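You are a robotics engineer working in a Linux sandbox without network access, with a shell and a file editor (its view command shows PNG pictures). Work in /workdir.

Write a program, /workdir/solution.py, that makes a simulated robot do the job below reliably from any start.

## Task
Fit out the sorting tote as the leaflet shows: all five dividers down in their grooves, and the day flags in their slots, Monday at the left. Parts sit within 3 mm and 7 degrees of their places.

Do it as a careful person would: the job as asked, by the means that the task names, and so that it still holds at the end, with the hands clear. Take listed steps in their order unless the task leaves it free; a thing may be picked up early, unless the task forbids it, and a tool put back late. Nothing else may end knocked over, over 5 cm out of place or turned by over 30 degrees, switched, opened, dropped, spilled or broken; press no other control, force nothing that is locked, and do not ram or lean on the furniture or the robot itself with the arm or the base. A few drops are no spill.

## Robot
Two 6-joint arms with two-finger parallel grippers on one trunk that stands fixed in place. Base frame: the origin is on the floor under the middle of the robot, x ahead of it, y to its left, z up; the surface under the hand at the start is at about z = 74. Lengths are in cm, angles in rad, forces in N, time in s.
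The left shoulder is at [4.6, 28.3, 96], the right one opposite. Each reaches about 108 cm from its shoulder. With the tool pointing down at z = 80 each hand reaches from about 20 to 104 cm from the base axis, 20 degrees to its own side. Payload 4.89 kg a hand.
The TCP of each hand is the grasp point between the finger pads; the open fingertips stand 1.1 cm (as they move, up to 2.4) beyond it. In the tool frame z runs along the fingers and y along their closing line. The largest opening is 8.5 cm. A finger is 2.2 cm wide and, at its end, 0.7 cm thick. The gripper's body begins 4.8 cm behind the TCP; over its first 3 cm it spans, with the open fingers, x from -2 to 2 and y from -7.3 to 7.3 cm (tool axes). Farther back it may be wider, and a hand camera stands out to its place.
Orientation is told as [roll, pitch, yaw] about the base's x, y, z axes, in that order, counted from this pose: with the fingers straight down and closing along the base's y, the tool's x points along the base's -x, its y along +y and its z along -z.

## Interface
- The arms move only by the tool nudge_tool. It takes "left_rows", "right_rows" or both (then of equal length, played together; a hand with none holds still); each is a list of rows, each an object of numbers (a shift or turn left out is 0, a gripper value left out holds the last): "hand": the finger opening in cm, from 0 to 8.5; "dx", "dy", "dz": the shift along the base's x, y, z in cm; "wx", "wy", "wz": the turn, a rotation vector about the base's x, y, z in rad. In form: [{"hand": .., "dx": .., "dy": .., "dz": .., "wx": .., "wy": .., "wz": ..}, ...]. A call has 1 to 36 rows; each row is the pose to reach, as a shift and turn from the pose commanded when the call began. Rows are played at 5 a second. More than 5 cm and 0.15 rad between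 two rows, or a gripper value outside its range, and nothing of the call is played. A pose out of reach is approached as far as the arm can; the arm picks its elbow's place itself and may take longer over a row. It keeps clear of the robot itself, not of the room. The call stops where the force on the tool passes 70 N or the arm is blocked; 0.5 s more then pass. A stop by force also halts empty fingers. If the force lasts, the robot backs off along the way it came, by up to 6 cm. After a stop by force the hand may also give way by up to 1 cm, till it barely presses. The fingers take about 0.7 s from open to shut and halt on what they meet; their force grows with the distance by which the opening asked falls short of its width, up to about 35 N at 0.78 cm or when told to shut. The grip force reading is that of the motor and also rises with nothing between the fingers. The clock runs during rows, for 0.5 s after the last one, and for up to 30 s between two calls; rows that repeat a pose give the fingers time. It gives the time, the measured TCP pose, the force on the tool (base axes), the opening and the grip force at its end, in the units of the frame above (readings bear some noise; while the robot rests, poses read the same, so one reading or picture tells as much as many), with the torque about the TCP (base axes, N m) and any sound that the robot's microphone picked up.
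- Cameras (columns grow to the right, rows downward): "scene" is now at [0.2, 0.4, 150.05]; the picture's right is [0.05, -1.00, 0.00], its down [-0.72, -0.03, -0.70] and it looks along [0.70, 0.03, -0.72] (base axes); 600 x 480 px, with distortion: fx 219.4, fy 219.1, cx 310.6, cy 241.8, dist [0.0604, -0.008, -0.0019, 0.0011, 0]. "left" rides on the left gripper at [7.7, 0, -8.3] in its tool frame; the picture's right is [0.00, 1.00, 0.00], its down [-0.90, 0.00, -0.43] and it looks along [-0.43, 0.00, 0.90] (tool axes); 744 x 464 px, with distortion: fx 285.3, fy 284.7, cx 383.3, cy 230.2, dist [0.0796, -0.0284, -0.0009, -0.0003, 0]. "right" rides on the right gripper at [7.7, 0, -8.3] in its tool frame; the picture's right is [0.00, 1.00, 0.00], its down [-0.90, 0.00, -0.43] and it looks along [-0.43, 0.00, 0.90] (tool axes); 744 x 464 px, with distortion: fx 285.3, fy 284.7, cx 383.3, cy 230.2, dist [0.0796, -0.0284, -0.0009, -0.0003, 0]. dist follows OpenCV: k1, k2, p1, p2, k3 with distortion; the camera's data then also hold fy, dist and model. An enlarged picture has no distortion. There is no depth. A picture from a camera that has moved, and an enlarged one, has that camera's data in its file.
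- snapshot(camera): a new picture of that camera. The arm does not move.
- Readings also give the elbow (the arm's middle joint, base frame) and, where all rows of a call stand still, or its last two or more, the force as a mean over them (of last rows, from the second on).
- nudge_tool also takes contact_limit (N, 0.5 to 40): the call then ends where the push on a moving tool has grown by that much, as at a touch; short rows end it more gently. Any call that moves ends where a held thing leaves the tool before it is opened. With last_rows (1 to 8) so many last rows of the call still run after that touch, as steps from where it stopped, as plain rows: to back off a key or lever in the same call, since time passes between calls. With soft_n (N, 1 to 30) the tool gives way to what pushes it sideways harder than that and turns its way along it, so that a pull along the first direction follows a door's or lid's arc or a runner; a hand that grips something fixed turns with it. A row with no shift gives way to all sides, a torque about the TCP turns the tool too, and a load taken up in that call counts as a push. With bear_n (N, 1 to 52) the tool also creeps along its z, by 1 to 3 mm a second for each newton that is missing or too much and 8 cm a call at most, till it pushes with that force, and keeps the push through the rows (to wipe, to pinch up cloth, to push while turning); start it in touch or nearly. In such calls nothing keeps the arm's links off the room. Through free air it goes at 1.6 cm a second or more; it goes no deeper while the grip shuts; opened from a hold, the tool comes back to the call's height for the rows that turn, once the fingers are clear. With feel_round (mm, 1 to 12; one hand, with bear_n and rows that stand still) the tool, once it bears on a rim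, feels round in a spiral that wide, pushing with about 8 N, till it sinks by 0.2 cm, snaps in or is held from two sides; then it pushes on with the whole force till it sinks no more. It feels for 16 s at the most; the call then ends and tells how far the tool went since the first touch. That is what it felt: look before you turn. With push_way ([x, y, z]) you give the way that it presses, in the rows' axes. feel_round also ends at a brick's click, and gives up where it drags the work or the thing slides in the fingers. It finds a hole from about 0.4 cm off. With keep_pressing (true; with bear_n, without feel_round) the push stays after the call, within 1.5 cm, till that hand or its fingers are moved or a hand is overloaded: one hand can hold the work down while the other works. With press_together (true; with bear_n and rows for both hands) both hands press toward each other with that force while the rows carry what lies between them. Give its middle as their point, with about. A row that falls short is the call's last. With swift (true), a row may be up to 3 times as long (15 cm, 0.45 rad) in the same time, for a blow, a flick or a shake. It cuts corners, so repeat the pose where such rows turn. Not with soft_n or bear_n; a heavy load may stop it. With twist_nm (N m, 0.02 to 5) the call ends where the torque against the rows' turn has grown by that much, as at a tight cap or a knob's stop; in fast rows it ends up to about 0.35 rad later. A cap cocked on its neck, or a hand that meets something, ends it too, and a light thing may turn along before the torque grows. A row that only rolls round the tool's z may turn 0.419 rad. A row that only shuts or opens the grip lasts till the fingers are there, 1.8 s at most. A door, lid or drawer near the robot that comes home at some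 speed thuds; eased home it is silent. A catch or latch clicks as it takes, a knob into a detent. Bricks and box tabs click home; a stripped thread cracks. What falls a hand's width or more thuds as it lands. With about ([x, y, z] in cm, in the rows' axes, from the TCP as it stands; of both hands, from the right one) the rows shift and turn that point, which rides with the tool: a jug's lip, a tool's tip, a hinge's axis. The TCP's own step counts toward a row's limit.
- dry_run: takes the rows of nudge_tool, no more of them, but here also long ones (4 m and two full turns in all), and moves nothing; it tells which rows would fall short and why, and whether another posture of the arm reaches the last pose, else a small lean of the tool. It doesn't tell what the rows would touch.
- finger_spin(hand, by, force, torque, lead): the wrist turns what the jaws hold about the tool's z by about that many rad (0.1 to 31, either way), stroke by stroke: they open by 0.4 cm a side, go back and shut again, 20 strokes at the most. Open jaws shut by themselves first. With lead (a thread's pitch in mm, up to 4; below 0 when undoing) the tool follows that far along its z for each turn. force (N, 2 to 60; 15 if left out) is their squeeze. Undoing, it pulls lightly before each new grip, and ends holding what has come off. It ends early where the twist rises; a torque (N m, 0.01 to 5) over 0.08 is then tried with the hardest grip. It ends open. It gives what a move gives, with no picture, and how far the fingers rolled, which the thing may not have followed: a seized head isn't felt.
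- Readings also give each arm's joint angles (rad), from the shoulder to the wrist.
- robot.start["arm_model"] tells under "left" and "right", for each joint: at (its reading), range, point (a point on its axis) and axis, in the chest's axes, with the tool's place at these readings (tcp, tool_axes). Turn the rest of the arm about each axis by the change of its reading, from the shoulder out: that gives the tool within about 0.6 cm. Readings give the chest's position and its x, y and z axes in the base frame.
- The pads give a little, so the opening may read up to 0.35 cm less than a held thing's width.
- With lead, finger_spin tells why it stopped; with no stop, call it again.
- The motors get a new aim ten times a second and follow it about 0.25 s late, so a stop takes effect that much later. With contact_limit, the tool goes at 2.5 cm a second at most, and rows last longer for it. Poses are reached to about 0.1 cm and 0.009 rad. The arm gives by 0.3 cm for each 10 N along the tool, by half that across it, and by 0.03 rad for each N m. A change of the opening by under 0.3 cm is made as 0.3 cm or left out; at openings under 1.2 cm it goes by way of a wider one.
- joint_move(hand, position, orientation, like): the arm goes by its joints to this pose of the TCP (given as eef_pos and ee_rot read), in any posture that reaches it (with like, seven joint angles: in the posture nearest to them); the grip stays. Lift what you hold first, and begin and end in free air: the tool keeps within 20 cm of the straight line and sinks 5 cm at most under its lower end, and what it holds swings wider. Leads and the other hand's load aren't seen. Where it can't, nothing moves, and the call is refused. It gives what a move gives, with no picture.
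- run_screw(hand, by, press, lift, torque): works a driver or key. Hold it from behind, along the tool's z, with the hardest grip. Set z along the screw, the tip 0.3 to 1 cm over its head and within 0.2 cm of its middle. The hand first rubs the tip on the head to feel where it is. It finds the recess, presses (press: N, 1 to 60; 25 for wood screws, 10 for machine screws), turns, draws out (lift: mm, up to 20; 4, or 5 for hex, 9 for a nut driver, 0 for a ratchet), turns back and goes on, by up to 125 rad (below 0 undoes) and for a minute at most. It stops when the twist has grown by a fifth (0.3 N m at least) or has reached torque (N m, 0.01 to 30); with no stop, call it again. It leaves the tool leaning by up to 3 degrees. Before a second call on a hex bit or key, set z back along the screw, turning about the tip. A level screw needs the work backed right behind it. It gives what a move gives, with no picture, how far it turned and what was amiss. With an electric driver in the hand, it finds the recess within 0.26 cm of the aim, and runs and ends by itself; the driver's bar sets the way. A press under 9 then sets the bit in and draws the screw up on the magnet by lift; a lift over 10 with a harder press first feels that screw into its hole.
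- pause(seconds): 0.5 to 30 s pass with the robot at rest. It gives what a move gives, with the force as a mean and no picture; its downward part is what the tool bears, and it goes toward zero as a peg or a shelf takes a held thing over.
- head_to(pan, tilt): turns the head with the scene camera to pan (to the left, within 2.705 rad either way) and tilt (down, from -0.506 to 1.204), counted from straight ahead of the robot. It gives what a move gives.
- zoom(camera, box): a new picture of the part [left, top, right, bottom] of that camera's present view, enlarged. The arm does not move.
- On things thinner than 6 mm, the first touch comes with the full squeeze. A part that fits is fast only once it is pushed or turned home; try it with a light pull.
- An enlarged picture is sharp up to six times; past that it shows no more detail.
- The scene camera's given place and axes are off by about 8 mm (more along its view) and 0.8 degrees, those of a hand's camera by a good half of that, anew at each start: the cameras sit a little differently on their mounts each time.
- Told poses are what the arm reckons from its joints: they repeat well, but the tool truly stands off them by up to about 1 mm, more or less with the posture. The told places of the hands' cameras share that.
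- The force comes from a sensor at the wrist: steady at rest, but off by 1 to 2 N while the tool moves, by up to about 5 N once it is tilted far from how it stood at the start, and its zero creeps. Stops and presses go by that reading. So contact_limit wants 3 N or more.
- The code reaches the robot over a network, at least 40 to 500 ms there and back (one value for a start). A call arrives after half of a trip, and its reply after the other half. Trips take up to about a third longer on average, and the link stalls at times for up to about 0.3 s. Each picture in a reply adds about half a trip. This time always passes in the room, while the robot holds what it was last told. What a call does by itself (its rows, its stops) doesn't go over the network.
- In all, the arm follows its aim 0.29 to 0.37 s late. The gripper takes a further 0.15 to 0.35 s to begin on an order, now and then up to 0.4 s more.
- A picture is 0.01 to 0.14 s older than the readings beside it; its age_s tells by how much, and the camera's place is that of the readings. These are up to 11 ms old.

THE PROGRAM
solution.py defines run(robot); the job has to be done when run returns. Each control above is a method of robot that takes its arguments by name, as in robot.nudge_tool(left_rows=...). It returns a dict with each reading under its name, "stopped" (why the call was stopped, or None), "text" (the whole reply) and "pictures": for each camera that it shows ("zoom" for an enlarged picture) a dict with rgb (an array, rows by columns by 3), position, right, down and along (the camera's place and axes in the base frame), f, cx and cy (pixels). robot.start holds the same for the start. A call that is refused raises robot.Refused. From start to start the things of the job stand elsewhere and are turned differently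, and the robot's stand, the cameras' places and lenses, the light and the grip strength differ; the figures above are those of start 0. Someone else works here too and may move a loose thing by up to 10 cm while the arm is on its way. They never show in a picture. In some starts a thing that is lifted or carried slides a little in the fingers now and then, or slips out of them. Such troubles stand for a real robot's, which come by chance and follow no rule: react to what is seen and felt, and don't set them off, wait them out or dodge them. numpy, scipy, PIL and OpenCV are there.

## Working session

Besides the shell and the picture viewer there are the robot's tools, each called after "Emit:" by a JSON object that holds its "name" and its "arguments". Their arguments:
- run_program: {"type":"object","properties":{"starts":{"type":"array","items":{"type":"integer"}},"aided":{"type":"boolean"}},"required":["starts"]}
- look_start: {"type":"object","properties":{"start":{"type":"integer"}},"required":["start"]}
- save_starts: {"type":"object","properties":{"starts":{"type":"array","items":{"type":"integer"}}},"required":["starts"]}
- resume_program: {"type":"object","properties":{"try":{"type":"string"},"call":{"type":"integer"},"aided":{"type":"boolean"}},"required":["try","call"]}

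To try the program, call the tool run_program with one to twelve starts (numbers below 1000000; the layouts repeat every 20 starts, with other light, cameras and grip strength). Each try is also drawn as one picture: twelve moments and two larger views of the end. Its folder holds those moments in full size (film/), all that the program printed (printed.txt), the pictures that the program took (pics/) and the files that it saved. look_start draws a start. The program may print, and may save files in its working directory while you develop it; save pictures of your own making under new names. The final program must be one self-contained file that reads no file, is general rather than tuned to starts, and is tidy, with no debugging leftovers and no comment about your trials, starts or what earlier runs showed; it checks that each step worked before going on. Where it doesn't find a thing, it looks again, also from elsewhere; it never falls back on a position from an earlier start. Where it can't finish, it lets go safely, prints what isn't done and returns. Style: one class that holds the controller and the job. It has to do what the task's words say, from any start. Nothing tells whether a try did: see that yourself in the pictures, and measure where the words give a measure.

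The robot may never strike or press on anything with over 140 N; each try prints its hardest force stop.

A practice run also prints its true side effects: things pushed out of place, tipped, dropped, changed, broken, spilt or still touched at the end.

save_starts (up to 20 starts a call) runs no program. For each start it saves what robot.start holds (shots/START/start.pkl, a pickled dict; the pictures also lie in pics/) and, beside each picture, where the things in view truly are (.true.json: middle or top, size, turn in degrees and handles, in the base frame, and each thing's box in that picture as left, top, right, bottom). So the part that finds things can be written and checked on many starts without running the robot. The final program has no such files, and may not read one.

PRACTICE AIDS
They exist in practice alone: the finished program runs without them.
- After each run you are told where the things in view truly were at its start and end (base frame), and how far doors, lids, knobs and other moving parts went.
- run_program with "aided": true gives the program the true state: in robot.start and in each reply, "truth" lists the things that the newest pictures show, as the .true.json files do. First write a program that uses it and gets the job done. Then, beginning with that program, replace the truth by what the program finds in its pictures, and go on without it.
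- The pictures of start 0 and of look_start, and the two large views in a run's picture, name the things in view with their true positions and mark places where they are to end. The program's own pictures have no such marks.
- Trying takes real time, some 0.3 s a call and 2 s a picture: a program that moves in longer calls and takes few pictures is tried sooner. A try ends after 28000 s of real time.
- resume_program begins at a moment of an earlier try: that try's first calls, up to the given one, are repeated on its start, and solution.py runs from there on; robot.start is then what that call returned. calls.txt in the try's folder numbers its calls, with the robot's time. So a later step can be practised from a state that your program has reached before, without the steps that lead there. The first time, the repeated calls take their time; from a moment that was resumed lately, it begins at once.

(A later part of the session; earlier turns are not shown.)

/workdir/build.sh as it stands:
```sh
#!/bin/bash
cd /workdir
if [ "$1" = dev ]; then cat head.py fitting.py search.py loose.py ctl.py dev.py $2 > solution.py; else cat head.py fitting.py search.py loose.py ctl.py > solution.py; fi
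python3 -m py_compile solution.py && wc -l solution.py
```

```bash
cd /workdir; cat loose.py; cat exp6.py; cat dev.py
```

```text
def evidence(view, colour, hiding):
    """A picture of +0.5 where a colour shows and -0.5 where not; 0 behind things that hide it."""
    shown = likeness(cv2.blur(view["rgb"], (3, 3)), colour).astype(np.float32) - 0.5
    if colour in DAYS:
        print_size = int(view["f"] / 70 if view["camera"] in SIDE else view["f"] / 200) * 2 + 1
        shown = cv2.morphologyEx(shown, cv2.MORPH_CLOSE, np.ones((print_size,) * 2))
    for pose, boxes in hiding:
        for box in boxes:
            points = np.array(list(itertools.product(*np.linspace(box[::2], box[1::2], 5).T)))
            pixels = project(view, apply(inv(view["pose"]) @ pose, points))
            if (pixels[:, 0] > -1e3).sum() > 2:
                cv2.fillConvexPoly(shown, cv2.convexHull(pixels[pixels[:, 0] > -1e3].astype(np.int32)), 0)
    shown[[0, -1]], shown[:, [0, -1]] = 0, 0
    return shown


def read(view, shown, points):
    """What a picture holds at points given in its camera's frame."""
    pixels = np.clip(project(view, points) + 0.5, 0, np.array(shown.shape[::-1]) - 1).astype(int)
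    return shown[pixels[..., 1], pixels[..., 0]]


def silhouette_scores(views, maps, kind, centres, turns, border):
    """How well a flat part's colour fills each of many poses and ends round them; 1 at best."""
    half, middle = TOPS[kind][2] / 2, HEIGHT[kind] / 2
    if kind == "flag":
        rim = [(0, 2.1, 0, 1), (0, -2.1, 0, -1)] + [
            (x * side, z, a * side, b) for side in (-1, 1) for x, z, a, b in
            ((1.6, 2.1, 0, 1), (1.9, 1.6, 1, 0), (1.9, -0.2, 1, 0), (1.6, -0.7, 0, -1), (0.8, -1.7, 1, 0))]
    else:
        rim = [(x * half, z * middle, 0, z) for x in np.linspace(-0.85, 0.85, 7) for z in (-1, 1)]
        rim += [(x * half, z * middle, x, 0) for x in (-1, 1) for z in (-0.6, 0, 0.6)]
    rim, out = (np.insert(np.array(rim)[:, k:k + 2], 1, 0, 1) for k in (0, 2))
    inside, scores = np.r_[rim - 0.4 * out, 0.4 * rim[::2]], 0
    for view, shown in zip(views, maps):
        axes = view["pose"][:3, :3].T @ turns.as_matrix()
        ray = apply(inv(view["pose"]), centres)[:, None]
        sight = ray @ axes
        ahead, through = sight @ out.T, sight[..., 1:2]
        beside = abs(through)[..., 0, None] * out - (np.sign(through) * ahead)[:, 0, :, None] * (0, 1, 0)
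        ring = rim + (border + 0.2) * beside / norm(beside, axis=2, keepdims=True)
        filled, around = (read(view, shown, points @ axes.transpose(0, 2, 1) + ray).mean(1)
                          for points in (inside, ring))
        # A thin outline fits into any patch of the colour, so a broad one counts for more.
        breadth = abs(through[:, 0, 0]) / norm(sight[:, 0], axis=1)
        scores = scores + filled * (0.4 + 1.1 * breadth if kind == "flag" else 1) - around
    return scores / len(views)


def match_loose(views, kind, colour, centre, hiding, count):
    """The likeliest poses of a part that may lie any way near a centre."""
    rng, flag = np.random.default_rng(0), kind == "flag"
    maps = [evidence(view, colour, [*hiding, *view["hands"]]) for view in views]
    cloud = rng.uniform((-22, -22, 0), (22, 22, 11), (300000, 3)) + (*centre, TABLE)
    shown = sum(read(view, image, apply(inv(view["pose"]), cloud)) for view, image in zip(views, maps))
    cloud = cloud[shown > max((0.75 if flag else 0.5) * shown.max(), 0.3)]
    if len(cloud) == 0:
        return []
    centres = rng.choice(cloud, 40000)
    turns = Rotation.from_euler("yxz" if flag else "xyz", rng.uniform(-1, 1, (40000, 3)) * (
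        np.pi if flag else np.pi / 2, np.pi / 2 if flag else 0.3, np.pi / 2))
    scores = silhouette_scores(views, maps, kind, centres, turns, 0.7)
    # The best pose of each cell of space goes on, so that one part does not crowd out the others.
    order = np.argsort(-scores)
    cells = np.round(np.c_[centres / 1.3, 1.5 * flag * turns.apply((0, 0, 1))])[order]
    keep = order[np.sort(np.unique(cells, axis=0, return_index=True)[1])[:150]]
    centres, turns = centres[keep], turns[keep]
    length = TOPS[kind][2]
    stride = np.array([length / 10 + 0.2, 0.5, 0.7, 1.4 / HEIGHT[kind], 1.4 / length, 1.4 / length])
    for size in np.geomspace(1, 0.15, 14):
        steps = rng.normal(size=(len(keep), 24, 6)) * size * stride * (np.arange(24) > 0)[:, None]
        steps = (steps * (rng.random(steps.shape) < 0.6)).reshape(-1, 6)
        turns = turns[np.repeat(np.arange(len(keep)), 24)] * Rotation.from_rotvec(steps[:, 3:])
        centres = np.repeat(centres, 24, 0) + turns.apply(steps[:, :3])
        scores = silhouette_scores(views, maps, kind, centres, turns, 0.25 + 0.4 * size).reshape(-1, 24)
        best = scores.argmax(1) + 24 * np.arange(len(keep))
        centres, turns, scores = centres[best], turns[best], scores.max(1)
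    poses = []
    for index in np.argsort(-scores):
        pose = frame(centres[index], turns[index].as_rotvec())
        if scores[index] > 0.25 and all(
                norm(pose[:3, 3] - other[:3, 3]) > 1.5 or abs(pose[:3, 1] @ other[:3, 1]) < 0.9 for other in poses):
            poses.append(pose)
    return poses[:count]


def find_loose(views, kind, colour, centre, around):
    """The part of a kind that the views show most clearly among other things, however it lies."""
    found, parts = [], [thing for thing in around if any(thing[1] is BOXES[other] for other in HEIGHT)]
    for pose, angle in itertools.product(match_loose(views, kind, colour, centre, parts, 4),
                                         np.arange(0, 6, np.pi / 2 if kind == "flag" else np.pi)):
        start = pose @ frame(turn=(0, angle, 0)) @ upright(0, 0, -HEIGHT[kind] / 2)
        thing = body(kind, colour, start, (1, 1, 1, 0.3, 0.3, 0.3))
        fit_outlines(views, [thing], 0.6, around)
        if corners(kind, thing["pose"])[:, 2].min() > TABLE - 0.6:
            found.append(thing)
    return best_of(found) if found else None


def clearance(pose, boxes, other_pose, other_boxes):
    """The least gap between two sets of boxes; below 0 where they overlap."""
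    there, one, two = inv(pose) @ other_pose, np.asarray(boxes, float), np.asarray(other_boxes, float)
    turn = there[:3, :3]
    axes = np.r_[np.eye(3), turn.T, np.cross(np.eye(3)[:, None], turn.T).reshape(9, 3)]
    axes = axes[norm(axes, axis=1) > 1e-3]
    axes /= norm(axes, axis=1, keepdims=True)
    apart = (one[:, None, ::2] + one[:, None, 1::2]) / 2 - apply(there, (two[:, ::2] + two[:, 1::2]) / 2)
    reach = ((one[:, None, 1::2] - one[:, None, ::2]) @ abs(axes.T)
             + (two[:, 1::2] - two[:, ::2]) @ abs(axes @ turn).T) / 2
    return (abs(apart @ axes.T) - reach).max(2).min()


def room(pose, boxes, around):
    return min(clearance(pose, boxes, *thing) for thing in around)


def opening_for(width):
    return width + (1.8 if width == FACES else 1.4)


def swept(width):
    """The room that a hand needs to close in on a width along its fingers."""
    return np.array(hand_boxes(opening_for(width))) + (0, 0, 0, 0, 0, 8)


def grasps(kind):
    """Ways to take a part: the hand's pose in its frame, the width between the pads, and a cost."""
    half, top, flag = TOPS[kind][2] / 2, HEIGHT[kind], kind == "flag"
    bottom, width = (1.4, 2 * half) if flag else (0.0, top)
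    middle, ways = (top + bottom) / 2, []
    for angle, depth, x, z in itertools.product(np.arange(12) * np.pi / 6, (2.4, 1.2),
                                                np.linspace(-half, half, 3 if flag else 7), (bottom, middle, top)):
        tips = frame((x, 0, z), (0, angle, 0)) @ upright(0, 0, -depth)
        if ((abs(x) == half or z != middle) and abs(tips[0, 3]) < min(half - 0.6, 7.5)
                and abs(tips[2, 3] - middle) < top - middle - 0.6):
            ways.append((tips @ upright(0, 0, fingertip(0)), FACES, 3.2 - depth / 2))
    slants = [(0, BOXES[kind][0][3] - 0.05), *((lean, 1.0) for lean in np.linspace(-1.5, 1.5, 7))]
    for x, (lean, depth) in itertools.product([0] if flag else (-6, -5, -3, 3, 5, 6), slants):
        face = frame((x, 0, middle), (-np.pi / 2, 0, 0)) @ upright(0, 0, 0, flag * np.pi / 2)
        ways.append((face @ frame(turn=(0, lean, 0)) @ upright(0, 0, fingertip(width) - depth),
                     width, 2.5 - depth / 2))
    return [(frame(HOLD[kind]), FACES, 0)] + [
        (hold @ turn, width, cost) for hold, width, cost in ways for turn in (np.eye(4), ABOUT_FACE)
        if clearance(hold, swept(width), np.eye(4), BOXES[kind]) > 0.05]


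def middle_of(kind, pose):
    return apply(pose, (0, 0, 2.8 if kind == "flag" else 3.0))


def levelled(kind, pose):
    """The pose of a part when it is turned about its middle till it lies level."""
    normal, middle = pose[:3, 1] * np.copysign(1, pose[2, 1]), middle_of(kind, pose)
    return frame(middle, Rotation.align_vectors([(0, 0, 1)], [normal])[0].as_rotvec()) @ frame(-middle) @ pose


def settled(kind, pose):
    """A measured pose, laid level if it nearly is, and not sunk into the table."""
    if norm(corners(kind, levelled(kind, pose)) - corners(kind, pose), axis=1).max() < 0.3:
        pose = levelled(kind, pose)
    return upright(0, 0, max(TABLE - corners(kind, pose)[:, 2].min(), 0)) @ pose


def slides(kind, pose, around, tote):
    """First and last poses of shut fingers that slide a part to where a pinch has room, the least first."""
    middle, heights, shut = middle_of(kind, pose), corners(kind, pose)[:, 2], hand_boxes(0)
    half, thickness = TOPS[kind][2] / 2, BOXES[kind][0][3]
    flat, leans = levelled(kind, pose), abs(pose[2, 1]) < 0.99
    flat[2, 3] += heights.min() - corners(kind, flat)[:, 2].min() + 0.4
    pinches = [(facing @ hold, swept(width)) for facing in (flat, flat @ ABOUT_FACE)
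               for hold, width, _ in grasps(kind) if width > FACES and (facing @ hold)[2, 2] > 0.99]
    touches = []
    for x, z, yaw in itertools.product((0, 0.9, -0.9) if kind == "flag" else (0, 2.5, -2.5, 5, -5), (0, 0.9, -0.9),
                                       (0, 0.5, -0.5, 1, -1, 1.5, -1.5)):
        point = middle + pose[:3, :3] @ (x, 0, z)
        top = min(point[2] + thickness / max(abs(pose[2, 1]), 0.01), heights.max())
        touches.append(upright(*point[:2], top + fingertip(0), yaw))
    touches = [touch for touch in touches if room(touch, shut, around) > 0.1]
    # The part may graze what is round it, so only its core has to stay clear.
    core = [(0.6 - half, half - 0.6, -thickness, thickness, 0.6 + (kind == "flag"), HEIGHT[kind] - 0.6)]
    tight = min(room(pose, core, around), 0) - 0.05
    ways = [(0, 0)] + [(length * np.cos(angle), length * np.sin(angle)) for length in (0.8, 1.6, 3, 4.5, 6, 8, 10)
                       for angle in np.arange(0, 2 * np.pi, min(0.7 / length, 0.8))]
    moves = itertools.product(ways, (0, 0.5, -0.5, 1, -1, 1.5, -1.5) if kind == "flag" else (0,))
    for (x, y), yaw in sorted(moves, key=lambda move: np.hypot(*move[0]) + 2 * abs(move[1]))[1:]:
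        steps = [upright(*middle + share * np.array([x, y, 0]), share * yaw) @ frame(-middle)
                 for share in np.linspace(1, 0.125, 8)]
        on_table = (x >= 0 or middle[0] + x > tote[0] - 9) and (
            abs(middle[1] + y - tote[1]) <= max(abs(middle[1] - tote[1]), 36))
        if (touches and on_table and all(room(step @ pose, core, around) > tight for step in steps)
                and (not leans or room(steps[0] @ flat, core, around) > 0.6)
                and any(room(steps[0] @ goal, boxes, around) > 0.6 for goal, boxes in pinches)):
            for touch in touches:
                if all(room(step @ touch, shut, around) > 0.1 for step in steps):
                    yield touch, steps[0] @ touch
                    break

class Dropper(Spy):
    """opens the fingers at a chosen row after arming"""
    fuse=None
    def nudge_tool(s,**k):
        f=Spy.__getattr__(s,'nudge_tool')
        for h in SIDE:
            r=k.get(h+'_rows')
            if r and s.fuse is not None and s.hand==h:
                if s.fuse<len(r):
                    n=int(s.fuse); r=[dict(x) for x in r[:n+4]]
                    for x in r[n:]: x['hand']=2.4
                    s.fuse=None; f(**{**k,h+'_rows':r}); o=f(**{h+'_rows':[{'hand':0.}]}); log('DROPPED'); s.dropped=True
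                    return dict(o,stopped='the held thing left the tool')
                s.fuse-=len(r)
        o=f(**k)
        for h in SIDE:
            r=k.get(h+'_rows')
            if r and s.plan is not None and r==[{'hand':0.0}] and .2<o[h+'_finger_gap']<1.2: s.fuse,s.hand,s.plan=s.plan,h,None
        return o
    plan=None; dropped=False

EV=[]; STRAYS=[]
def ev(x): EV.append(x); log('EV',x)
def _w(name,fun):
    g=getattr(ToteFitter,name)
    def f(s,*a,**k):
        r=g(s,*a,**k); fun(s,r,*a); return r
    setattr(ToteFitter,name,f)
def _stray(s,r,p,*a):
    if r is None: return ev('nostray')
    r=[r]; STRAYS.append(dict(part=dict(p),pose=r[0],around=s.obstacles(),leaflet=s.leaflet,tote=s.tote)); pickle.dump(STRAYS,open('strays.pkl','wb'))
    c=apply(r[0],(0,0,HEIGHT[p['kind']]/2)); T=[t for t in s.robot.truth if t['name'].startswith(p['colour']+' day' if p['kind']=='flag' else p['kind']+' div')]
    t=min(T,key=lambda t:norm(c-t['centre'])); ev(f"stray(e{norm(c-t['centre']):.1f},t{np.degrees(np.arccos(r[0][2,2])):.0f}/{t['tilt']},z{t['centre'][2]})")
_w('find_stray',_stray)
_w('take',lambda s,r,h,p,pose,hold,w=FACES: ev(f"take{h[0]}{'' if np.allclose(hold,frame(HOLD[p['kind']])) else w}{'' if r else '-FAIL'}"))
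_w('drag',lambda s,r,*a: ev('drag'))
_w('hand_over',lambda s,r,*a: ev('over' if r else 'over-FAIL'))
_w('insert',lambda s,r,*a: r or ev('insert-FAIL'))
_w('press',lambda s,r,*a: r or ev('press-FAIL'))
_install=ToteFitter.install
def install(s,p):
    R=s.robot; i=[q is p for q in s.parts].index(True); EV.clear()
    if i in R.drops: R.plan=R.drops.pop(i); ev(f'drop{R.plan}')
    r=_install(s,p); R.plan=R.fuse=None
    if len(EV)>1 or not r: builtins.print(p['name'][:2]+p['name'][-1],*EV,r)
    return r
ToteFitter.install=install
def run(robot):
    R=Dropper(robot); rng=np.random.default_rng(SEED+int(1000*robot.start['left_eef_pos'][0]+robot.start['right_eef_pos'][2]*77))
    R.drops={int(i):int(rng.integers(9,22)) for i in [rng.choice([0,1,2]),rng.choice([3,4]),*rng.choice([5,6,7,8,9],2,replace=False)]}
    t0=time.time()
    try: ToteFitter(R).work()
    finally: pickle.dump(FITS,open('fits.pkl','wb')); builtins.print('real',round(time.time()-t0),'cpu',round(time.process_time()))
SEED=1

import pickle, time, builtins
LOG=open('log.txt','w')
def log(*a): builtins.print(*a,file=LOG,flush=True)
np.set_printoptions(precision=3, suppress=True, linewidth=200)
def fmt(T): return f"[{T[0,3]:.2f} {T[1,3]:.2f} {T[2,3]:.2f} | "+" ".join(f"{a:.3f}" for a in Rotation.from_matrix(T[:3,:3]).as_euler('xyz'))+"]"
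class Spy:
    def __init__(s, robot): s.r=robot; s.start=robot.start; s.n=0; s.np=0; s.truth=[]; s.Refused=robot.Refused; s.note(robot.start,True)
    def note(s,o,quiet=False):
        for x in [x for x in o.get('truth') or [] if 'shirt' not in x['name'] and 'tilt' in x and 'yaw' in x]:
            same=[t for t in s.truth if t['name']==x['name']]
            if any(norm(np.subtract(t['centre'],x['centre']))<.25 and abs(t['yaw']-x['yaw'])<1.5 and abs(t['tilt']-x['tilt'])<1.5 for t in same): continue
            if same and x['name']!='short divider': s.truth.remove(same[0])
            s.truth.append(x)
            if not quiet and same: log('    TRUE',x['name'],x['centre'],'yaw',x['yaw'],'tilt',x['tilt'],x['foot_top_z'],'' if x['name']=='short divider' else f"was {same[0]['centre']} {same[0]['yaw']}")
    def __getattr__(s,name):
        def f(**k):
            o=getattr(s.r,name)(**k); s.n+=1
            if name in('snapshot','zoom'):
                for p in o['pictures'].values(): p['id']=s.np
                s.np+=1
            if name=='nudge_tool':
              for h in SIDE:
               if h+'_rows' in k:
                r=k[h+'_rows']; l=r[-1]
                extra=[x for x in o['text'].split('\n') if not x.startswith(('clock','left','right','chest','head','truth'))]
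                log(f"  #{s.n} t{o['clock']} {h[0]} n{len(r)} d({l.get('dx',0):.2f},{l.get('dy',0):.2f},{l.get('dz',0):.2f}) {l.get('hand','')} cl{k.get('contact_limit','')} -> {o[h+'_eef_pos']} {o[h+'_ee_rot']} F{o[h+'_force']} T{o[h+'_ft_torque']} gap{o[h+'_finger_gap']} {'STOP '+o['stopped'].split(':')[1][:40] if o['stopped'] and ':' in o['stopped'] else o['stopped'] or ''} {' / '.join(x[:80] for x in extra if not x.startswith('stopped'))}")
            s.note(o)
            return o
        return f
FITS=[]
_fit=fit_outlines
def fit_outlines(views,things,reach,others=(),calibrate=False):
    before=[dict(t) for t in things]
    m=_fit(views,things,reach,others,calibrate)
    FITS.append(dict(views=[{k:v for k,v in w.items() if k!='rgb'} for w in views],before=before,after=[dict(t) for t in things],reach=reach,others=others,calibrate=calibrate,mount=m))
    for t,b in zip(things,before): log(f" fit{len(FITS)-1} {[w['id'] for w in views]} {t['kind']} {t['colour']} {fmt(t['pose'])} d{fmt(inv(b['pose'])@t['pose'])} seen {t['seen']} share {t['share']:.2f} span {t['span']:.1f} sp {t['spread']}")
    if calibrate: log('  mount',fmt(m))
    return m
_reaches=ToteFitter.reaches
def reaches(s,h,P):
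    r=_reaches(s,h,P); log('   reach',h,fmt(P[-1]),r); return r
ToteFitter.reaches=reaches
def _traced(name):
    g=getattr(ToteFitter,name)
    def f(s,*a,**k):
        r=g(s,*a,**k); p=[x for x in a if isinstance(x,dict) and 'name' in x]
        log(f"> {name} {p[0]['name'] if p else ''} = {fmt(r) if isinstance(r,np.ndarray) and r.shape==(4,4) else fmt(r[0]) if isinstance(r,tuple) else (r if r and isinstance(r[0],(bool,np.bool_)) else 'list%d'%len(r)) if isinstance(r,list) else 'obj' if isinstance(r,dict) else r}", 'held '+fmt(p[0]['held']) if p and 'held' in p[0] else '')
        return r
    setattr(ToteFitter,name,f)
for _n in [n for n in vars(ToteFitter) if callable(getattr(ToteFitter,n)) and n not in '__init__ part pose gap holds move shift rise grip park told look fit tote_body table_view put height work way row nearer obstacles take_stock standing back_off route seat fitted_parts reaches'.split()]: _traced(_n)
_look=ToteFitter.look
def look(s,c,points=None):
    v=_look(s,c,points); v['white']=s.white[c]; return v
ToteFitter.look=look
_put=ToteFitter.put
def put(s,hand,part,pose,*a,**k):
    r=_put(s,hand,part,pose,*a,**k); log('   rel',fmt(inv(s.tote@part['place'])@s.pose(hand)@part['held']),'want',fmt(pose)); return r
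ToteFitter.put=put
def run(robot):
    t0=time.time()
    try: ToteFitter(Spy(robot)).work()
    finally: pickle.dump(FITS,open('fits.pkl','wb')); print('real',round(time.time()-t0),'cpu',round(time.process_time()))
def print(*a):
    if str(a[0])[0].isupper(): builtins.print(*a)
    log(*a)
```

```bash
cd /workdir; cat fitting.py search.py; ls runs | tail -30; cat t_sl.py; cat lg.sh
```

```text
def body(kind, colour, pose, give):
    """A thing to be fitted; `give` tells how far its pose may be off, along and about its axes."""
    return {"kind": kind, "colour": colour, "pose": pose, "give": np.array(give, float)}


def best_of(things):
    return max(things, key=lambda thing: thing["seen"] * thing["share"])


def outline(view, camera, thing, others):
    """Points of a thing's outline that a camera should see, their pixels and outward directions."""
    points, one, two = EDGES[thing["kind"]]
    to_camera = inv(camera) @ thing["pose"]
    eye = inv(to_camera)[:3, 3]
    keep = (((eye - points) * one).sum(1) > 0) != (((eye - points) * two).sum(1) > 0)
    if thing["kind"] == "tote":
        keep &= points[:, 2] > 0.1
    points, along, out = points[keep], np.cross(one, two)[keep], (one + two)[keep]
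    corners = points + 0.03 * out
    across = np.cross(along, points - eye)
    across *= np.sign((across * out).sum(1, keepdims=True)) / norm(across, axis=1, keepdims=True)
    points = points + ROUNDING[thing["kind"]] * (across - out)
    pixels = project(view, apply(to_camera, points))
    keep = in_picture(view, pixels, 4)
    keep &= ~ray_hits(BOXES[thing["kind"]], eye, corners, np.inf)
    for pose, boxes in others:
        there = inv(pose) @ thing["pose"]
        keep &= ~ray_hits(boxes, apply(there, eye), apply(there, points), 1.0)
    points, along, out, pixels = points[keep], along[keep], out[keep], pixels[keep]
    tangent = project(view, apply(to_camera, points + 0.02 * along)) - pixels
    normal = tangent[:, ::-1] * (1, -1) / (norm(tangent, axis=1, keepdims=True) + 1e-9)
    outward = project(view, apply(to_camera, points + 0.02 * out)) - pixels
    return points, pixels, normal * np.sign((normal * outward).sum(1, keepdims=True))


def find_edges(view, colour, pixels, normals, reach):
    """How far along each normal the colour ends, in pixels; NaN where it does not within reach."""
    span = np.ceil(reach.max()) + 5
    steps = np.arange(-span, span + 0.1, 0.5)
    lines = pixels[:, None] + steps[:, None] * normals[:, None]
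    sideways = normals[:, None, ::-1] * (1, -1)
    profile = sum(sample(view["rgb"], lines + k * sideways, cv2.INTER_CUBIC) for k in (-1, 0, 1)) / 3
    # The tote's edge is a change of hue; brightness alone would also answer to the leaflet behind it.
    signal = profile - (colour == "blue") * profile.mean(2, keepdims=True)
    slope = norm(gaussian_filter1d(signal, 1.8, axis=1, order=1), axis=2)
    like = likeness(gaussian_filter1d(profile, 1.2, axis=1), colour)
    fall = np.roll(like, 5, axis=1) - np.roll(like, -5, axis=1)
    before, after = np.roll(slope, 1, axis=1), np.roll(slope, -1, axis=1)
    allowed = (slope >= before) & (slope > after) & (fall > 0.25) & (slope > 0.008)
    allowed &= (abs(steps) <= reach[:, None]) & in_picture(view, lines, 3)
    score = allowed * fall * np.sqrt(slope) * (1 - 0.5 * (steps / reach[:, None]) ** 2)
    best = (np.arange(len(pixels)), score.argmax(1))
    bend = before[best] - 2 * slope[best] + after[best] - 1e-9
    return np.where(score[best] > 0, steps[best[1]] + 0.25 * (before - after)[best] / bend, np.nan)


def fit_outlines(views, things, reach, others=(), calibrate=False):
    """Moves things, and the cameras as far as they may be off, till the outlines lie on the edges.

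    Each thing gets its new "pose", the pose's "spread", the number of outline points "seen" on an
    edge, their "share" of those in view and the "span" of its length that they cover. Returns the
    correction of the cameras' common mount.
    """
    stations = sorted({view["station"] for view in views})
    give = np.concatenate(
        [thing["give"] for thing in things]
        + [next(view["give"] for view in views if view["station"] == name) for name in stations]
        + [np.array([1, 1, 1, 0.03, 0.03, 0.03]) * calibrate]) + 1e-6
    change = np.zeros(len(give))
    first = [thing["pose"] for thing in things]

    def moved(block):
        return frame(change[6 * block:6 * block + 3], change[6 * block + 3:6 * block + 6])

    mount = len(things) + len(stations)
    for width in [*np.geomspace(reach, min(reach, 0.05), 6), 0.03]:
        slopes, notes = [np.zeros((0, len(give)))], [np.zeros((0, 6))]
        for view, (index, thing) in itertools.product(views, enumerate(things)):
            station = len(things) + stations.index(view["station"])
            camera = view["pose"] @ moved(station) @ moved(mount)
            hiding = [(t["pose"], BOXES[t["kind"]]) for t in things if t is not thing]
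            points, pixels, normals = outline(view, camera, thing, [*hiding, *others, *view["hands"]])
            if len(points) == 0:
                continue
            to_camera = inv(camera) @ thing["pose"]
            local = apply(to_camera, points)
            scale = view["f"] / local[:, 2]
            window = np.clip(width * scale, 2.0, 90)
            pull = np.stack([((project(view, local + 1e-3 * axis) - pixels) * normals).sum(1) * 1e3
                             for axis in np.eye(3)], 1)
            slope = np.zeros((len(points), len(give)))
            own = pull @ to_camera[:3, :3]
            slope[:, 6 * index:6 * index + 6] = np.c_[own, np.cross(points, own)]
            for block in (station, mount):
                slope[:, 6 * block:6 * block + 6] = -np.c_[pull, np.cross(local, pull)]
            slopes.append(slope)
            notes.append(np.stack(np.broadcast_arrays(
                find_edges(view, thing["colour"], pixels, normals, window), np.hypot(0.4, 0.012 * scale),
                window, index, view["judge"], points[:, 0]), 1))
        misses, blur, search, owner, judge, place = np.concatenate(notes).T
        found = np.isfinite(misses)
        slopes, step = np.concatenate(slopes)[found], np.zeros(len(give))
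        for tolerance in (0.5, 0.3, 0.2, 0.15, 0.15):
            rest = misses[found] - slopes @ step
            soft = np.maximum(tolerance * search[found], blur[found])
            weight = 1 / (1 + (rest / soft) ** 2) ** 2 / (1.5 * soft) ** 2
            hessian = slopes.T @ (weight[:, None] * slopes) + np.diag(give ** -2.0)
            step = np.linalg.solve(hessian, slopes.T @ (weight * misses[found]) - change / give ** 2)
        change += step
        for index, thing in enumerate(things):
            thing["pose"] = first[index] @ moved(index)
    good = np.zeros(len(misses), bool)
    good[found] = abs(misses[found] - slopes @ step) < 2.5 * blur[found]
    for view in views:
        view["fitted"] = view["pose"] @ moved(len(things) + stations.index(view["station"])) @ moved(mount)
    spread = np.sqrt(np.diag(inv(hessian)))
    for index, thing in enumerate(things):
        own, length = owner == index, TOPS[thing["kind"]][2]
        thing["seen"] = int((good * own * judge).sum())
        thing["share"] = thing["seen"] / max((own * judge).sum(), 1)
        thing["span"] = np.mean(np.histogram(place[good & own] / length, 10, (-0.5, 0.5))[0] > 1)
        thing["spread"] = spread[6 * index:6 * index + 6]
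    return moved(mount)



def white_of(rgb):
    """The colour that a camera gives to white, judged by the table's wood."""
    rgb = cv2.blur(rgb, (5, 5))[::2, ::2].reshape(-1, 3) + 1.0
    red, blue = np.log(rgb[:, 0] / rgb[:, 1]), np.log(rgb[:, 2] / rgb[:, 1])
    wood = (red - blue > 0.2) & (red - blue < 0.6) & (red > -0.02) & (red < 0.3) & (rgb[:, 1] > 70)
    return (np.median(rgb[wood], 0) / WOOD_TINT).astype(np.float32)


def match_top(views, kind, colour, centre, radius, count):
    """The likeliest poses of an upright thing near a centre, from the look of its top."""
    foot, level, length, width, border = TOPS[kind]
    step = min(border / 3, 0.4)
    axis = np.arange(-radius, radius, step)
    ground = np.stack([*np.meshgrid(axis + centre[0], axis + centre[1]), np.full((len(axis),) * 2, level)], -1)
    shown = np.zeros(ground.shape[:2], np.float32)
    for view in views:
        pixels = project(view, apply(inv(view["pose"]), ground))
        rgb = sample(view["rgb"], pixels)
        bright = rgb[..., 1] if colour == "grey" else 1
        shown += likeness(rgb, colour) * bright * in_picture(view, pixels) / len(views)
    along, across, rim = (int(size / step / 2) * 2 + 1 for size in (length, width, border))
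    best, turn = np.zeros_like(shown), np.zeros_like(shown)
    for yaw in np.arange(-np.pi / 2, np.pi / 2, min(border / length, 0.1)):
        warp = cv2.getRotationMatrix2D((len(axis) / 2,) * 2, np.degrees(yaw), 1)
        turned = cv2.warpAffine(shown, warp, shown.shape)
        sides = cv2.blur(turned, (rim, rim))
        sides = [np.roll(sides, sign * ((across + rim) // 2), 0) for sign in (-1, 1)]
        bar = cv2.blur(turned, (rim, across)) - np.maximum(*sides) / 2 - sum(sides) / 4
        bar = np.clip(bar, 0, 0.5 if colour == "grey" else 1)
        ends = cv2.blur(bar, (2 * rim + 1, 1))
        ends = [np.roll(ends, sign * (along // 2 + rim + 1), 1) for sign in (-1, 1)]
        score = cv2.blur(bar, (along, 1)) - sum(ends) / 3
        score = cv2.warpAffine(score, warp, shown.shape, flags=cv2.WARP_INVERSE_MAP | cv2.INTER_LINEAR)
        turn[score > best] = yaw
        best = np.maximum(best, score)
    poses = []
    while len(poses) < count and best.max() > 0.06:
        peak = np.unravel_index(best.argmax(), best.shape)
        poses.append(upright(*ground[peak][:2], foot, turn[peak]))
        offset = abs(apply(inv(poses[-1]), ground))
        best[(offset[..., 0] < length / 2) & (offset[..., 1] < width / 2 + 2 * border)] = 0
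    return poses
010_start16
010_start17
010_start2
010_start3
010_start4
010_start5
010_start9
011_start14
012_start1
012_start11
012_start12
012_start13
012_start16
012_start18
012_start19
012_start3
012_start6
012_start7
012_start8
012_start9
013_start0
014_start1
014_start16
014_start18
015_start1
015_start12
015_start16
015_start18
015_start3
015_start7
import time,pickle,sys
exec(open('head.py').read()); exec(open('fitting.py').read()); exec(open('search.py').read()); exec(open('loose.py').read())
np.set_printoptions(precision=2,suppress=True)
tab=(frame(), [(0, 200, -200, 200, 0, TABLE - 0.3)])
def plot(d,extra=()):
    im=np.full((360,400,3),255,np.uint8); c=middle_of(d['part']['kind'],d['pose'])
    def poly(pose,boxes,col):
        for b in boxes:
            p=apply(pose,list(itertools.product(b[:2],b[2:4],b[4:]))); q=np.c_[200-(p[:,1]-c[1])*11,180-(p[:,0]-c[0])*11]
            cv2.polylines(im,[cv2.convexHull(q.astype(np.int32))],True,col,1)
    for p,b in d['around']: poly(p,b,(0,0,0))
    poly(d['leaflet'][0],[(0,.1,-30,30,0,1)],(0,150,0)); poly(d['pose'],BOXES[d['part']['kind']],(0,0,255))
    for p in extra: poly(p,hand_boxes(0)[:1],(255,0,0))
    return im
if __name__=='__main__':
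  ims=[]
  for a in sys.argv[1:]:
    r,k=a.split(':'); d=pickle.load(open(f'runs/{r}/strays.pkl','rb'))[int(k)]; kind=d['part']['kind']; around=[*d['around'],d['leaflet'],tab]
    t=time.time(); s=next(slides(kind,d['pose'],around,d['tote'][:2,3]),None)
    print(a,round(time.time()-t,1),s and (s[0][:3,3]-middle_of(kind,d['pose']),s[1][:3,3]-s[0][:3,3],round(yaw_of(s[0]),1),round(yaw_of(s[1]),1)))
    ims.append(plot(d,s or ()))
  cv2.imwrite('v/m.jpg',np.hstack(ims))
#!/bin/bash
# condensed log
grep -v "shirt" $(ls $1/log.txt $1/printed.txt 2>/dev/null | head -1) | grep -v "^  #.*gap[0-9.]*  *$\|TRUE\|^> measure\|^> carry\|^> fetch.*True\|^> search.*\]" | sed 's/ sp \[.*//; s/held \[.*//' | cut -c1-${2:-170}
```

```bash
cd /workdir; ./build.sh
```

```text
1129 solution.py
```

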